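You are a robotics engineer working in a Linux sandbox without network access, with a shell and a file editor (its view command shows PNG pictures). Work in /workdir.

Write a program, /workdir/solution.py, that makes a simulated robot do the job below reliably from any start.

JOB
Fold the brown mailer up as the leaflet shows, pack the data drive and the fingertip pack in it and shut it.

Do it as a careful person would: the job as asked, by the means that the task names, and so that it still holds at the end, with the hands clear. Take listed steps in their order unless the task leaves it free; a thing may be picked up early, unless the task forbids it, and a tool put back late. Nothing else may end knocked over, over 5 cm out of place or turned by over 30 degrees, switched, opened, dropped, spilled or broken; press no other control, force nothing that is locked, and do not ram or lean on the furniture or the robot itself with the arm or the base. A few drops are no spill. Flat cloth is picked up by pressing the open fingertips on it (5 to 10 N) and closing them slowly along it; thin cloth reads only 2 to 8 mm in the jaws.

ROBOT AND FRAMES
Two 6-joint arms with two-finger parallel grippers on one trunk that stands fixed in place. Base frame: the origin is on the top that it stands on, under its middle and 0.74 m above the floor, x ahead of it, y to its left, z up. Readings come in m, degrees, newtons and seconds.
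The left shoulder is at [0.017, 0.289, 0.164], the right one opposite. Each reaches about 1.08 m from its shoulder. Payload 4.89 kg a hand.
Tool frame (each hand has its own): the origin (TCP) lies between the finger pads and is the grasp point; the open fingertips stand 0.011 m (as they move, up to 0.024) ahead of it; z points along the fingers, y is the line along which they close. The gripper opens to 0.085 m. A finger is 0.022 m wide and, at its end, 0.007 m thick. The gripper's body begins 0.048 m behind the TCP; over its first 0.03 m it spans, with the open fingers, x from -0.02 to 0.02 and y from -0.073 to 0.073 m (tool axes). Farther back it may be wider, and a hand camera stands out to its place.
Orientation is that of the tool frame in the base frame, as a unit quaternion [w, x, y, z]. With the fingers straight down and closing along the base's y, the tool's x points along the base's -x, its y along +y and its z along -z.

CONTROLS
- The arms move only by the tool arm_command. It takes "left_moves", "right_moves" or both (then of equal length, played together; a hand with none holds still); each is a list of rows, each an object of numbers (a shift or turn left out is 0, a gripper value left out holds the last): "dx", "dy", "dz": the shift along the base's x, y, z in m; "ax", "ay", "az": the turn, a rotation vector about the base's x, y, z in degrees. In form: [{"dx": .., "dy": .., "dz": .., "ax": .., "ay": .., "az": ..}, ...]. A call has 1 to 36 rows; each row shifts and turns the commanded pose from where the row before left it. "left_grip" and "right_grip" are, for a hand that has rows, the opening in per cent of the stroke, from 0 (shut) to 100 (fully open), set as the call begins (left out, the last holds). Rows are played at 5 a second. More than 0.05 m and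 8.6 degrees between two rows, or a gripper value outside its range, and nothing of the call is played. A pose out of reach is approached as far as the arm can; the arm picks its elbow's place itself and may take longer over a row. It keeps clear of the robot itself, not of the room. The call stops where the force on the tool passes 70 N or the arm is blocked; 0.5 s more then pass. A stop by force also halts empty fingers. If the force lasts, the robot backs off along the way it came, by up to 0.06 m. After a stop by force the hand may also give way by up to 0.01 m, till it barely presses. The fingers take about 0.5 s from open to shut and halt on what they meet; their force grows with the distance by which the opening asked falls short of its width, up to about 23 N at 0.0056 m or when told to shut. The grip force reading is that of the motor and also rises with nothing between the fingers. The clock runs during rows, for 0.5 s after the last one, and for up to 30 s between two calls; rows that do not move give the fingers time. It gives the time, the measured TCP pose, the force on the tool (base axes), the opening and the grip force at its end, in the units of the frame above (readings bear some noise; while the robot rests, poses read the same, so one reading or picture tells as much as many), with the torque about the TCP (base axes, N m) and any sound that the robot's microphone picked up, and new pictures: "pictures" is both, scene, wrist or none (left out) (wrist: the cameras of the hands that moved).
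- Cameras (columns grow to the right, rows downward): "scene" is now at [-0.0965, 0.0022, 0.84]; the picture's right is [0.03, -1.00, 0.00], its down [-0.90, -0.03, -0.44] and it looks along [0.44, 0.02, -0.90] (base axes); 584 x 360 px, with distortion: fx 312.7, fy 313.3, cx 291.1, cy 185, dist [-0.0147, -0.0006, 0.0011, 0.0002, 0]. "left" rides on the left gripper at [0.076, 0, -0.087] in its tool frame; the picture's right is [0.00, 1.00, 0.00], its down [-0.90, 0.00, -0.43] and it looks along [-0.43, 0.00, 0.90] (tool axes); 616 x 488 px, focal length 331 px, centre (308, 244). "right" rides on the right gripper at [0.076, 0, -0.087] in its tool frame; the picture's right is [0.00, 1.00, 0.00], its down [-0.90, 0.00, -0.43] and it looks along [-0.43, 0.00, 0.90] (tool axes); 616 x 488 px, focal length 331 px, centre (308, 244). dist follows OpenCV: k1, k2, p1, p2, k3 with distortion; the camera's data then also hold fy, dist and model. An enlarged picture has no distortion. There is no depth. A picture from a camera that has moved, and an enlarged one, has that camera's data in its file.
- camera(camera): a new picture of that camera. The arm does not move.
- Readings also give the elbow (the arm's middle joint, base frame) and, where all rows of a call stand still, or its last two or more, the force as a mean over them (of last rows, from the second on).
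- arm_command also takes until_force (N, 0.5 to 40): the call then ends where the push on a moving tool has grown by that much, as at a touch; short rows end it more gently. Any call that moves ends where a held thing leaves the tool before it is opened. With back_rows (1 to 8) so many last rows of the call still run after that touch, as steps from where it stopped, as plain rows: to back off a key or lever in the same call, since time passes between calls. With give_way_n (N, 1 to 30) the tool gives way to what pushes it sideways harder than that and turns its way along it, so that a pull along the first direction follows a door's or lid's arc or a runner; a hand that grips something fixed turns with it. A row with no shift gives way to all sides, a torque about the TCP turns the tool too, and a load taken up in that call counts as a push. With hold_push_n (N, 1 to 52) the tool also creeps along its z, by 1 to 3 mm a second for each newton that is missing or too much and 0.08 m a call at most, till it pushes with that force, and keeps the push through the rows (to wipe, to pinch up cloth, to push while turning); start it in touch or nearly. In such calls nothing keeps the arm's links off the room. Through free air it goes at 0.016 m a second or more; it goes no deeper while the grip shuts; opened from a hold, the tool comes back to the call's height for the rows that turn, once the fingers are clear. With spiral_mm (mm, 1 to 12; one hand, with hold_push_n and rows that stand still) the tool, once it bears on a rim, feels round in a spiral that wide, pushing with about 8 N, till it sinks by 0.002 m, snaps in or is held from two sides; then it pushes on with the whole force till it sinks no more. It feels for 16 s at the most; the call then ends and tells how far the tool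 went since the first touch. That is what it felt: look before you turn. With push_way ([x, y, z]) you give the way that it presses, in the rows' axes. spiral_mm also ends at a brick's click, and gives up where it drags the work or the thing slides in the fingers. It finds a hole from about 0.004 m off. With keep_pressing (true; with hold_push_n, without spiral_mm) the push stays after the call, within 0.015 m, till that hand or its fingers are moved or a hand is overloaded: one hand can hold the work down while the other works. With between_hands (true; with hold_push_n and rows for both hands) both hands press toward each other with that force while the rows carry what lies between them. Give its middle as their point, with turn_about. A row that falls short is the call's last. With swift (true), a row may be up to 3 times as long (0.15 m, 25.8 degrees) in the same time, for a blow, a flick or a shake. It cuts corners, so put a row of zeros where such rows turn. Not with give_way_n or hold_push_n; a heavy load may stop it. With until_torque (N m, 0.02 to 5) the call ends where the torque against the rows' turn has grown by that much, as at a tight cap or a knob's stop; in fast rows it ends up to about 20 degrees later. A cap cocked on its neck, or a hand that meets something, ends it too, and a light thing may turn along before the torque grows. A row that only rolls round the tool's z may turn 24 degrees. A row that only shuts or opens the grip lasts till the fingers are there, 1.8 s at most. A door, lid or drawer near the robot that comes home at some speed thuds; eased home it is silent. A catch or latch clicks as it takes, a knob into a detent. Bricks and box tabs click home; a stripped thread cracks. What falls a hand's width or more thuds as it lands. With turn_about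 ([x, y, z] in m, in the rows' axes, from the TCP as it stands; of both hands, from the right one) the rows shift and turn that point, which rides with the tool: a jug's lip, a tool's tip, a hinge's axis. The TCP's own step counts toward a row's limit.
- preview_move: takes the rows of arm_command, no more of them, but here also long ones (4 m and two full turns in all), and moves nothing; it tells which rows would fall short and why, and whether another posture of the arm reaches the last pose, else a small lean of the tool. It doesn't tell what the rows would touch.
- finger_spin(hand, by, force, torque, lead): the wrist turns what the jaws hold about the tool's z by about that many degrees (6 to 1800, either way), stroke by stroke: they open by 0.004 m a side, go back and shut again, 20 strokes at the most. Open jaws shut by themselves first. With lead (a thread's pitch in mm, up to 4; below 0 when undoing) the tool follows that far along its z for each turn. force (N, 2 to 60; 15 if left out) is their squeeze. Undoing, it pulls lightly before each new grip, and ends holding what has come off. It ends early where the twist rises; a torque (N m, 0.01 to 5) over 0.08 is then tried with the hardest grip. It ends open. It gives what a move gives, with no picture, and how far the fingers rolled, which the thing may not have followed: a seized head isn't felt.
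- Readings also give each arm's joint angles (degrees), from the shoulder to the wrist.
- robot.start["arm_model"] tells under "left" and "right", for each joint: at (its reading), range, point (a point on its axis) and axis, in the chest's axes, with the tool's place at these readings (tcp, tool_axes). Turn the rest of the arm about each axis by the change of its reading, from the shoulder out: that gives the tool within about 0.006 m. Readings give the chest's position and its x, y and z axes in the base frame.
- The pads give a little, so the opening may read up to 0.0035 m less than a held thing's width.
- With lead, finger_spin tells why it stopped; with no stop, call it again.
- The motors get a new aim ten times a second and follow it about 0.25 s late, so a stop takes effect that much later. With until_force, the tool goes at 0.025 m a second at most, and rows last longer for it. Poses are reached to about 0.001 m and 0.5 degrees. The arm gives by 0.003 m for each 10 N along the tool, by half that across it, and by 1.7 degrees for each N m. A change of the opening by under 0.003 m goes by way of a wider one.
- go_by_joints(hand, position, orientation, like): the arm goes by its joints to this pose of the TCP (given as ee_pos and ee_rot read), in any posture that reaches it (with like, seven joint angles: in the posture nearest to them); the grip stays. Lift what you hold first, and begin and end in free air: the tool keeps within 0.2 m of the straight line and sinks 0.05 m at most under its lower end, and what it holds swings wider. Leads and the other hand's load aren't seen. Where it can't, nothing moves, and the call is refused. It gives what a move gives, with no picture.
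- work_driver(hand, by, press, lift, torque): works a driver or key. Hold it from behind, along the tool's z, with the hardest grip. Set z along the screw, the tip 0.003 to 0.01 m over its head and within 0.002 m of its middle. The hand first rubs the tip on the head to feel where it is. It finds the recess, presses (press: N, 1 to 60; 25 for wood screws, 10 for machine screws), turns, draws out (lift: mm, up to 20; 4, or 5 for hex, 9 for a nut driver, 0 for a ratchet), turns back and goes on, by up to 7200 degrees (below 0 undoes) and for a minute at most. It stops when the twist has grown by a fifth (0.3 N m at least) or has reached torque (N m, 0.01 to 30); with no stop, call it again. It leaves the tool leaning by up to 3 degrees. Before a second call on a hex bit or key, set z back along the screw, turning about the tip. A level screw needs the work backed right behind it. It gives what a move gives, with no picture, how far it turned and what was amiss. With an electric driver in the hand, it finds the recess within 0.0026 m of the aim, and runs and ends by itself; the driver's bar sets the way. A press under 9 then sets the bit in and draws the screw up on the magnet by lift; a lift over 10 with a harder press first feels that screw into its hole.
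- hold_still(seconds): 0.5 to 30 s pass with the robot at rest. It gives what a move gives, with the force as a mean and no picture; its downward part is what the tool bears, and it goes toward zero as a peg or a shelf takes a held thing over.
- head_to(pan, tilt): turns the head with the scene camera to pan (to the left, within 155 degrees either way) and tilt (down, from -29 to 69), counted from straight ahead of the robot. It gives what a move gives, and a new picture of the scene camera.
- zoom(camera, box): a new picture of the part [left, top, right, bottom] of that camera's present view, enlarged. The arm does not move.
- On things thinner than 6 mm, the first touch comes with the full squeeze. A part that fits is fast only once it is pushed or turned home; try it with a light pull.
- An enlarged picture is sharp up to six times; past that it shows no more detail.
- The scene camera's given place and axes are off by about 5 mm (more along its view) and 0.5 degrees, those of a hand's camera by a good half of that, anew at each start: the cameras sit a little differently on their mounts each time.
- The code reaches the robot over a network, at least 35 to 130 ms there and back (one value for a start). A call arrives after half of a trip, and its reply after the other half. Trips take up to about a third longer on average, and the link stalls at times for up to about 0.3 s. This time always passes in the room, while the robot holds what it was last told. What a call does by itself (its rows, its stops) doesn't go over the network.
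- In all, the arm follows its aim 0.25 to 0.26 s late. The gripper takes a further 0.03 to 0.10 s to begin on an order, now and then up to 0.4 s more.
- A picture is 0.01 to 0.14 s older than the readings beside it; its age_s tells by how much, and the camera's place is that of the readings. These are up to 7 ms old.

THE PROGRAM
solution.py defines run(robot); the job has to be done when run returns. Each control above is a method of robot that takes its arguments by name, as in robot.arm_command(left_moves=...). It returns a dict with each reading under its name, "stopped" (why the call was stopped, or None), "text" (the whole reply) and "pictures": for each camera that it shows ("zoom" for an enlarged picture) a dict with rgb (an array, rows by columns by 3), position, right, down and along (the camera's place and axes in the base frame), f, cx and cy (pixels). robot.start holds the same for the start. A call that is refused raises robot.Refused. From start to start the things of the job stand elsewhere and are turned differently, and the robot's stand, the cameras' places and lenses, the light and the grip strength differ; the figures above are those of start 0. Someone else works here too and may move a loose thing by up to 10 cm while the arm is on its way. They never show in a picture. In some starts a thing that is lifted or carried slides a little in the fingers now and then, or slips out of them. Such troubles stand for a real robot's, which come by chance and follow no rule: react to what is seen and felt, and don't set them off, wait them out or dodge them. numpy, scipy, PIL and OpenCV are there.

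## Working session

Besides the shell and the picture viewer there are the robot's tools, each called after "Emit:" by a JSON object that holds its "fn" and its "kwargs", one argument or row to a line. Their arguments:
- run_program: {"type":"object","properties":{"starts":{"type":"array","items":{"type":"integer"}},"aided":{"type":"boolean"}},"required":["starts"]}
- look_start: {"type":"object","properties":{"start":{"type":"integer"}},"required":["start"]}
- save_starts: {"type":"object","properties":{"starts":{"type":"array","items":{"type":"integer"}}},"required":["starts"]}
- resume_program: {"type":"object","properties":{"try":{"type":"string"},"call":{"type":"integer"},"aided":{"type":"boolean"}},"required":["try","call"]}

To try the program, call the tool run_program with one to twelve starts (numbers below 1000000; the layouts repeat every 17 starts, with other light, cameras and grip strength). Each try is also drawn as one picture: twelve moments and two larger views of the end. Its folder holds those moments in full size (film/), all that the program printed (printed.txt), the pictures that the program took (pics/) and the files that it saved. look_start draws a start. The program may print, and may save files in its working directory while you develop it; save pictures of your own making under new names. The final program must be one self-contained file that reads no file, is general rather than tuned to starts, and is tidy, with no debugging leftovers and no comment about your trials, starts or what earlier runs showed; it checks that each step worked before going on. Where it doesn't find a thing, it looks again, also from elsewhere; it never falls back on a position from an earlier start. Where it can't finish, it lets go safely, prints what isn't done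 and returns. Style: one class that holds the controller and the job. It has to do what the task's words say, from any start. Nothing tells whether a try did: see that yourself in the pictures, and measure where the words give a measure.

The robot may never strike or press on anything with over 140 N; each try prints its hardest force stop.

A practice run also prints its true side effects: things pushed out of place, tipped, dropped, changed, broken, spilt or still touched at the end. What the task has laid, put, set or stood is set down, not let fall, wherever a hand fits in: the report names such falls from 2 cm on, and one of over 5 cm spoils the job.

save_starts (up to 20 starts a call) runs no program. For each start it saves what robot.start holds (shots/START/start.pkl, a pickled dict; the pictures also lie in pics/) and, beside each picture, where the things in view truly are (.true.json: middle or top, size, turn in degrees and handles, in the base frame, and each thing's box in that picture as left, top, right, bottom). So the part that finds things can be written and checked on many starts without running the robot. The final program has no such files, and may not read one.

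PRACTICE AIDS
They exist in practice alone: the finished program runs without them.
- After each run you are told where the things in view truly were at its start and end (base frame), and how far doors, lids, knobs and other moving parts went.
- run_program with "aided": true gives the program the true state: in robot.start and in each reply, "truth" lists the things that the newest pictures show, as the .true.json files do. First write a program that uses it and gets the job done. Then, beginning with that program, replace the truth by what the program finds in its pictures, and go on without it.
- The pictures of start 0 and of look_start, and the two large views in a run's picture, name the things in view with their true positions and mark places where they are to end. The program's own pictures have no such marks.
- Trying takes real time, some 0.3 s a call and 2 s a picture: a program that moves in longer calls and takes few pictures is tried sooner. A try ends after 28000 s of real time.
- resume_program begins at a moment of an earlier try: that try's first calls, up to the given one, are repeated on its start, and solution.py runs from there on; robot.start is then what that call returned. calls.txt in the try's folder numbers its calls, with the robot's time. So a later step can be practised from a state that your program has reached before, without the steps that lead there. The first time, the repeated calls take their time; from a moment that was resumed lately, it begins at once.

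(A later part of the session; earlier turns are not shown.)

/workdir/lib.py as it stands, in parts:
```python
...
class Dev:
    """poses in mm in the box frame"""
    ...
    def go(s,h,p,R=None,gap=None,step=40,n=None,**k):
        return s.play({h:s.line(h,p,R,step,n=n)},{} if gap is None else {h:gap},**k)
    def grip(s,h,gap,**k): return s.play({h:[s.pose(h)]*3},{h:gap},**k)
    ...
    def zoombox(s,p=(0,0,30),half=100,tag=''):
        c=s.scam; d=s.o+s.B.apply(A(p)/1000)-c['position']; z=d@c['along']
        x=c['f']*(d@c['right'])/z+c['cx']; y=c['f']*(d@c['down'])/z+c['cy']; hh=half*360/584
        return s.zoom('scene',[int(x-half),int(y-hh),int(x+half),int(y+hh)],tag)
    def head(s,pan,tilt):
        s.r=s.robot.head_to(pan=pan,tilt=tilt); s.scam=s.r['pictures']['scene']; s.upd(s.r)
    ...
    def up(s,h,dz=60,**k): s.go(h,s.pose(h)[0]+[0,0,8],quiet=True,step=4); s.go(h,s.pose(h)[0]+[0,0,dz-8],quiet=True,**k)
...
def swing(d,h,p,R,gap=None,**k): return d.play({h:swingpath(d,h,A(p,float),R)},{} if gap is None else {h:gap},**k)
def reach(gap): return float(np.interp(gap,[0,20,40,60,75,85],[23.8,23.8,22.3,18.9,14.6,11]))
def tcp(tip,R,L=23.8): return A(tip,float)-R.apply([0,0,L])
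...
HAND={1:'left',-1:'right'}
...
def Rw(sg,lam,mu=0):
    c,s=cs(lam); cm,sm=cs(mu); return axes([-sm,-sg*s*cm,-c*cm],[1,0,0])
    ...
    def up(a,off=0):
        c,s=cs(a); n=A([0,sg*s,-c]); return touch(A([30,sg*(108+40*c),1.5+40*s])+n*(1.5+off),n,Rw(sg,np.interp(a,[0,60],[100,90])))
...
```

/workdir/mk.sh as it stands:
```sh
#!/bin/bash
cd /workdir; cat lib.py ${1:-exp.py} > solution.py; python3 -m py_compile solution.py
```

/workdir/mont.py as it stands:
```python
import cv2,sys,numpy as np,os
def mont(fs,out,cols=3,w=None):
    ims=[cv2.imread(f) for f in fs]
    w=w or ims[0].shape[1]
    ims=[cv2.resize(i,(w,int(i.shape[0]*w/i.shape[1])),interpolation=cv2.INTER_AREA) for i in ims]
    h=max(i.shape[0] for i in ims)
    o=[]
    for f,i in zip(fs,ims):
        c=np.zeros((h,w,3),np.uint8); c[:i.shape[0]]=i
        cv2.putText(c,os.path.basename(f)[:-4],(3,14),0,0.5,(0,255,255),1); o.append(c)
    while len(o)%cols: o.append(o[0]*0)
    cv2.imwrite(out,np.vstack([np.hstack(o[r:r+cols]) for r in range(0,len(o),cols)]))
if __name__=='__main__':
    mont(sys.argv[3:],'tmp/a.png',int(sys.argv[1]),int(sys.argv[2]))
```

Emit:
{"fn": "run_program", "kwargs": {
  "starts": [11],
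  "aided": true
}}

```text
start 11: the program ran to its end; ended at 213 s after 91 calls; force stops 0; side effects: lab mailer front is still touched; picture: runs/025_start11/film.png
truly, at the start (base frame, m): brown mailer middle [0.17, -0.001, 0.002], turned 79.0 degrees; data drive middle [0.241, -0.348, 0.008], turned 160.0 degrees; brown mailer inside top [0.166, 0.0, 0.003], turned 79.0 degrees; fingertip pack middle [0.04, 0.245, 0.01], turned 109.0 degrees
truly, at the end (base frame, m): brown mailer middle [0.255, 0.002, 0.004], turned 40.0 degrees; data drive middle [0.241, -0.348, 0.008], turned 160.0 degrees; brown mailer inside top [0.252, 0.005, 0.005], turned 40.0 degrees; fingertip pack middle [0.072, 0.282, 0.01], turned 168.0 degrees; brown mailer right inner wall middle [0.343, 0.078, 0.073], turned to 57.2 degrees (shut 90.0, open 0.0); brown mailer front wall middle [0.298, -0.05, 0.036], turned to 88.0 degrees (shut 90.0, open 0.0); brown mailer left front ear middle [0.195, -0.137, 0.033], turned to -0.4 degrees (shut 90.0, open 0.0); brown mailer right front ear middle [0.359, 0.041, 0.037], turned to 89.4 degrees (shut 90.0, open 0.0); brown mailer right outer wall middle [0.352, 0.085, 0.03], turned to 51.7 degrees (shut 90.0, open 0.0); brown mailer right back ear middle [0.311, 0.103, 0.038], turned to 82.8 degrees (shut 90.0, open 0.0); brown mailer right lid wing middle [0.293, 0.141, 0.133], turned to 0.1 degrees (shut 90.0, open 0.0); brown mailer left outer wall middle [0.148, -0.088, 0.002], turned to 0.8 degrees (shut 90.0, open 0.0); brown mailer left wall top middle [0.121, -0.111, 0.003], turned to 1.2 degrees (shut 90.0, open 0.0); brown mailer lid middle [0.201, 0.063, 0.13], turned to -0.0 degrees (shut 90.0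, open 0.0); brown mailer back wall middle [0.209, 0.055, 0.034], turned to 84.3 degrees (shut 90.0, open 0.0); brown mailer left back ear middle [0.102, -0.026, 0.03], turned to -14.0 degrees (shut 90.0, open 0.0)
truly, parts that move: brown mailer right front ear turns from 90 (shut) to 0 (open) degrees: -0 at the start, -2.6 to 153.4 on the way, 89.4 at the end; brown mailer right inner wall turns from 90 (shut) to 0 (open) degrees: 0 at the start, 0 to 95 on the way, 57.2 at the end; brown mailer left front ear turns from 90 (shut) to 0 (open) degrees: -0 at the start, -0.5 to 0.2 on the way, -0.4 at the end; brown mailer right wall top turns from 90 (shut) to 0 (open) degrees: 0 at the start, -0.1 to 87.3 on the way, 48.6 at the end; brown mailer right outer wall turns from 90 (shut) to 0 (open) degrees: 0 at the start, -2.3 to 90.4 on the way, 51.7 at the end; brown mailer left inner wall turns from 90 (shut) to 0 (open) degrees: 0 at the start, 0 to 0 on the way, -0 at the end; brown mailer front wall turns from 90 (shut) to 0 (open) degrees: 0 at the start, 0 to 134.6 on the way, 88 at the end; brown mailer left wall top turns from 90 (shut) to 0 (open) degrees: 0 at the start, 0 to 1.3 on the way, 1.2 at the end
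   T  [box [-3. -4.  2.] yaw 2 tilt 0] ROW=-2
42s pinch: L[-114.   153.1    0.5] err[-1.5 -0.9 -1. ] F[-0.1  0.6  2.4] g2.8 R[112.7 152.6   0.5] err[ 0.2 -1.4 -1. ] F[-0.6  0.5  1.3] g2.9 
90s bw: L[-26.8  37.7  56.5] err[-4.3 -2.3  6.6] F[-16.7  -3.4  20.3] g0.0 
   T  BW=149 FW=41 LBE=-31 [box [11. -5.  2.] yaw 3 tilt 0] RBE=-31 ROW=-2
   T  BW=84 FW=74 [box [ 6. -5.  2.] yaw 3 tilt 0] RBE=-14 RFE=-1 ROW=-2
117s fw: R[ 66.1 -63.   45.9] err[-1.2 -1.  -1.6] F[-0.1 -0.4  0.5] g2.6 
   T  BW=81 FW=88 LBE=-14 [box [-1.5  1.3  2. ] yaw 0 tilt 0] RFE=-1
   T  BW=79 FW=88 LBE=-14 [box [-1.5  1.3  2. ] yaw 0 tilt 0] RBE=82 RFE=90
186s v50: L[ 14.3 106.2  65.7] err[-0.7  2.  -1. ] F[-0.1  2.3  0.5] g81.3 
   T  BW=79 FW=89 [box [-1.4 -0.1  2. ] yaw 0 tilt 0] RBE=92 RFE=90 RIW=13 ROW=90 RWT=32
189s v90: L[14.6 91.5 51.9] err[-0.4  1.2  0.1] F[0.7 0.8 2.1] g81.1 
   T  BW=80 FW=89 [box [-2.2  0.5  2. ] yaw 0 tilt 0] RBE=98 RFE=91 RIW=14 ROW=90 RWT=70
   (left the tool)
192s v122: L[14.4 95.5 48.3] F[0.9 0.3 2.8] g55.2 
   T  BW=83 FW=89 [box [-1.5  1.3  2. ] yaw 0 tilt 0] RBE=94 RFE=90 RIW=44 ROW=90 RWT=74
   (left the tool)
196s v146: L[14.9 99.1 47.1] F[0.6 0.8 2.9] g36.8 
   T  BW=83 FW=89 [box [-1.4 -0.1  2. ] yaw 0 tilt 0] RBE=89 RFE=90 RIW=64 ROW=88 RWT=79
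   (left the tool)
200s v160: L[ 14.4 101.9  51.6] err[-0.6  0.1  2.9] F[-0.2  1.1  3.5] g24.4 
   T  BW=84 FW=88 [box [-1.4 -0.1  3. ] yaw 0 tilt 1] RBE=90 RFE=90 RIW=71 ROW=89 RWT=87
204s v172: L[ 15.7 103.2  51. ] err[ 0.7 -0.2  3.9] F[-1.7  1.1  8.1] g17.2 
   T  BW=85 FW=89 LWT=1 [box [-1.4 -0.1  2. ] yaw 0 tilt 0] RBE=90 RFE=90 RIW=88 ROW=89 RWT=80
207s v180: L[ 15.  103.2  51.1] err[ 0.  -1.5  4.5] aerr1.0 F[ 1.5 -2.9  8.8] g16.0 
   T  BW=85 FW=89 LWT=1 [box [-0.8  0.6  2. ] yaw 0 tilt 0] RBE=90 RFE=90 RIW=94 ROW=89 RWT=77
208s shut: L[ 15.  103.3  51.1] err[ 0.  -1.3  4.5] F[ 0.9 -2.1 10.1] g15.7 
   T  BW=84 FW=88 LWT=1 [box [-1.5  1.3  4. ] yaw 0 tilt 1] RBE=83 RFE=89 RIW=57 ROW=52 RWT=49
```

```bash
cd /workdir; ls runs/025_start11/pics; cat runs/025_start11/calls.txt | tail -32 | cut -c1-150; python3 mont.py 3 584 $(ls runs/025_start11/pics/*zoom*.png | tail -9)
```

```text
000_left.json
000_left.png
000_right.json
000_right.png
000_scene.json
000_scene.png
001_scene.json
001_scene.png
022_zoom.json
022_zoom.png
049_zoom.json
049_zoom.png
056_zoom.json
056_zoom.png
065_zoom.json
065_zoom.png
084_zoom.json
084_zoom.png
094_zoom.json
094_zoom.png
097_zoom.json
097_zoom.png
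100_zoom.json
100_zoom.png
103_zoom.json
103_zoom.png
107_zoom.json
107_zoom.png
109_zoom.json
109_zoom.png
111_zoom.json
111_zoom.png
117_zoom.json
117_zoom.png
60 166.4 s arm_command
61 167.5 s arm_command
62 167.6 s zoom
63 170.1 s arm_command
64 171.7 s arm_command
65 173.0 s arm_command
66 177.1 s arm_command
67 180.7 s hold_still
68 181.8 s arm_command
69 183.6 s arm_command
70 186.1 s arm_command
71 186.2 s zoom
72 188.7 s arm_command
73 188.8 s zoom
74 190.5 s arm_command
75 192.5 s arm_command
76 192.7 s zoom
77 194.6 s arm_command
78 196.4 s arm_command
79 196.6 s zoom
80 198.4 s arm_command
81 200.5 s arm_command
82 200.6 s zoom
83 204.3 s arm_command
84 204.5 s zoom
85 207.1 s arm_command
86 207.3 s zoom
87 208.5 s arm_command
88 210.8 s arm_command
89 212.2 s arm_command
90 213.2 s arm_command
91 213.4 s zoom
```

View /workdir/tmp/a.png

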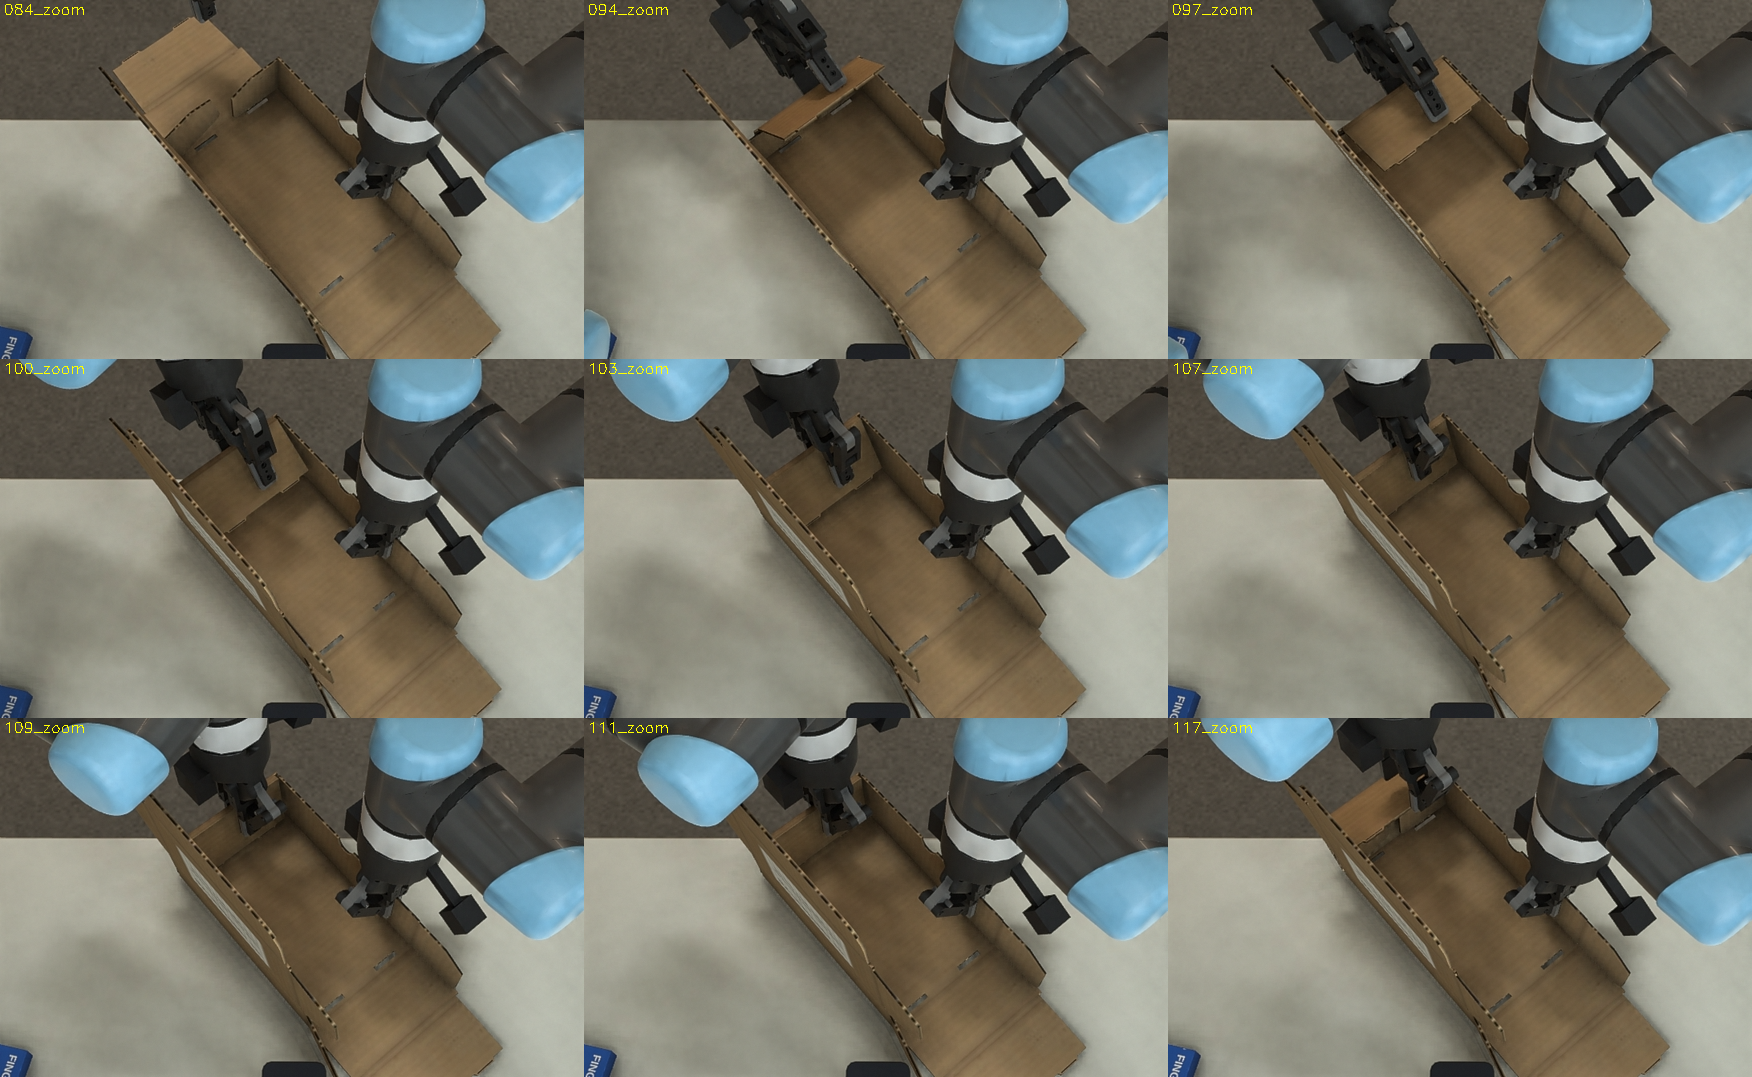

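```bash
cd /workdir
cat > exp.py <<'E'
sg=1
def run(robot):
    d=Dev(robot,(0.255,0),-50); d.scam=robot.head_to(pan=0,tilt=63)['pictures']['scene']
    W=HAND[sg]; F=HAND[-sg]
    def P(v,z,lam=0,g=10): R=Rw(sg,lam); return tcp([15,sg*v,z],R,reach(g)),R
    d.go(W,*P(98,12,4,24),n=8,rest=1,tag='down'); d.zoombox()
    d.go(W,*P(102,12,2,16),gap=14,n=4,rest=2,tag='g14'); d.zoombox()
    d.go(W,*P(104.6,13,0,10),gap=0,n=4,rest=3,tag='g0'); d.zoombox()
    d.go(W,*P(104.6,17,0,10),n=4,rest=3,tag='lift'); d.zoombox()
    d.go(W,*P(104.6,17,8,10),n=4,rest=3,tag='tilt'); d.zoombox()
    d.go(W,*P(104.6,12,0,10),n=4,rest=3,tag='back'); d.zoombox()
    d.grip(W,40,quiet=True); d.up(W,80); d.zoombox()
    d.head(150,0)
E
./mk.sh
```

```text
(no output)
```

Emit:
{"fn": "resume_program", "kwargs": {
  "try": "025_start11",
  "call": 82,
  "aided": true
}}

```text
start 11: the program ran to its end; ended at 223 s after 18 calls; force stops 0; side effects: lab mailer front is still touched; picture: runs/026_start11/film.png
truly, at the start (base frame, m): brown mailer middle [0.17, -0.001, 0.002], turned 79.0 degrees; data drive middle [0.241, -0.348, 0.008], turned 160.0 degrees; brown mailer inside top [0.166, 0.0, 0.003], turned 79.0 degrees; fingertip pack middle [0.04, 0.245, 0.01], turned 109.0 degrees
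truly, at the end (base frame, m): brown mailer middle [0.253, -0.001, 0.002], turned 41.0 degrees; brown mailer inside top [0.25, 0.002, 0.004], turned 41.0 degrees; fingertip pack middle [0.073, 0.282, 0.01], turned 169.0 degrees; brown mailer right wall top middle [0.332, 0.068, 0.066], turned to 77.4 degrees (shut 90.0, open 0.0); brown mailer front wall middle [0.296, -0.052, 0.033], turned to 89.0 degrees (shut 90.0, open 0.0); brown mailer left front ear middle [0.195, -0.14, 0.032], turned to -0.6 degrees (shut 90.0, open 0.0); brown mailer right inner wall middle [0.329, 0.065, 0.036], turned to 101.8 degrees (shut 90.0, open 0.0); brown mailer right outer wall middle [0.335, 0.07, 0.034], turned to 89.7 degrees (shut 90.0, open 0.0); brown mailer right lid wing middle [0.3, 0.128, 0.132], turned to 0.0 degrees (shut 90.0, open 0.0); brown mailer left outer wall middle [0.147, -0.092, 0.002], turned to 0.7 degrees (shut 90.0, open 0.0); brown mailer lid middle [0.209, 0.049, 0.13], turned to -1.0 degrees (shut 90.0, open 0.0); brown mailer left wall top middle [0.12, -0.115, 0.002], turned to 0.2 degrees (shut 90.0, open 0.0); brown mailer back wall middle [0.209, 0.049, 0.034], turned to 90.8 degrees (shut 90.0, open 0.0); brown mailer left back ear middle [0.103, -0.033, 0.032], turned to -14.1 degrees (shut 90.0, open 0.0); brown mailer left inner wall middle [0.094, -0.138, 0.002], turned to 0.1 degrees (shut 90.0, open 0.0); brown mailer left lid wing middle [0.118, -0.03, 0.131], turned to 0.1 degrees (shut 90.0, open 0.0)
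truly, parts that move: brown mailer right front ear turns from 90 (shut) to 0 (open) degrees: -0 at the start, -3.3 to 154 on the way, 89.6 at the end; brown mailer right inner wall turns from 90 (shut) to 0 (open) degrees: 0 at the start, 0 to 113.2 on the way, 101.8 at the end; brown mailer left front ear turns from 90 (shut) to 0 (open) degrees: -0 at the start, -0.7 to 0.2 on the way, -0.6 at the end; brown mailer right wall top turns from 90 (shut) to 0 (open) degrees: 0 at the start, -0.1 to 99.2 on the way, 77.4 at the end; brown mailer right outer wall turns from 90 (shut) to 0 (open) degrees: 0 at the start, -2.8 to 90.5 on the way, 89.7 at the end; brown mailer left inner wall turns from 90 (shut) to 0 (open) degrees: 0 at the start, 0 to 0.1 on the way, 0.1 at the end; brown mailer front wall turns from 90 (shut) to 0 (open) degrees: 0 at the start, -0.2 to 134.8 on the way, 89 at the end; brown mailer left wall top turns from 90 (shut) to 0 (open) degrees: 0 at the start, 0 to 0.2 on the way, 0.2 at the end
204s down: L[16.5 99.7 41.7] F[0.6 1.6 0.2] g25.3 the left forearm leant on something, up to 77 N | hardest press of base, trunk or arm so far: 77 N | stops so far: 1 | stopped in row 9 (left hand): the arm was blocked; the commanded pose is now the measured one
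   T  BW=86 FW=89 LBE=-14 [box [-0.8  0.6  2. ] yaw 0 tilt 0] RIW=62 ROW=90 RWT=98
206s g14: L[16.2 99.7 42.2] err[ 1.2 -3.1  6.4] aerr1.7 F[ -4.5 -14.2  18.1] g23.3 the left forearm leant on something, up to 35 N | hardest press of base, trunk or arm so far: 77 N | stops so far: 1
   T  BW=86 FW=89 LBE=-14 [box [-1.4 -0.1  2. ] yaw 1 tilt 0] RIW=69 ROW=89 RWT=94
208s g0: L[ 15.4 102.1  43.8] F[-5.  -7.  -1.4] g9.3 the left forearm leant on something, up to 80 N | hardest press of base, trunk or arm so far: 78 N | stops so far: 2 | stopped in row 7 (left hand): the arm was blocked; the commanded pose is now the measured one
   T  BW=86 FW=89 LBE=-14 lid=2 [box [-0.4 -3.6  2. ] yaw 1 tilt 0] RFE=90 RIW=111 ROW=90 RWT=69
210s lift: L[ 15.4 101.8  43.7] err[ 0.4 -2.8  2.9] F[ -4.5 -14.2   2.2] g9.4 the left forearm leant on something, up to 57 N | hardest press of base, trunk or arm so far: 78 N | stops so far: 2
   T  BW=86 FW=89 LBE=-14 lid=3 [box [-0.4 -3.6  2. ] yaw 1 tilt 0] RIW=111 ROW=90 RWT=69
213s tilt: L[ 16.1 106.3  42.8] err[ 1.1 -1.6  2.2] aerr2.5 F[ 2.  -7.7  5.2] g12.1 the left forearm leant on something, up to 45 N | hardest press of base, trunk or arm so far: 78 N | stops so far: 2
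   T  BW=86 FW=89 LBE=-14 lid=1 [box [-1.4 -0.1  3. ] yaw 1 tilt 1] RIW=113 ROW=90 RWT=67
215s back: L[ 14.5 100.9  42.7] err[-0.5 -3.7  6.9] aerr1.3 F[ -7.8 -19.3  12.1] g9.6 the left forearm leant on something, up to 51 N | hardest press of base, trunk or arm so far: 78 N | stops so far: 2
   T  BW=86 FW=89 LBE=-14 lid=5 [box [-0.3 -5.   2. ] yaw 2 tilt 0] RIW=104 ROW=90 RWT=76
   T  BW=91 FW=89 LBE=-14 lid=-1 [box [-0.5 -2.2  2. ] yaw 1 tilt 0] RIW=102 ROW=90 RWT=77
```

```bash
cd /workdir; ls runs/026_start11/ runs/026_start11/film; python3 mont.py 3 584 $(ls runs/026_start11/pics/*zoom*.png | tail -6); cp tmp/a.png tmp/b.png
```

```text
runs/026_start11/:
calls.txt
film
film.png
pics
printed.txt
solution.py

runs/026_start11/film:
00_0s.png
01_17s.png
02_29s.png
03_47s.png
04_69s.png
05_90s.png
06_105s.png
07_128s.png
08_156s.png
09_187s.png
10_201s.png
11_223s.png
```

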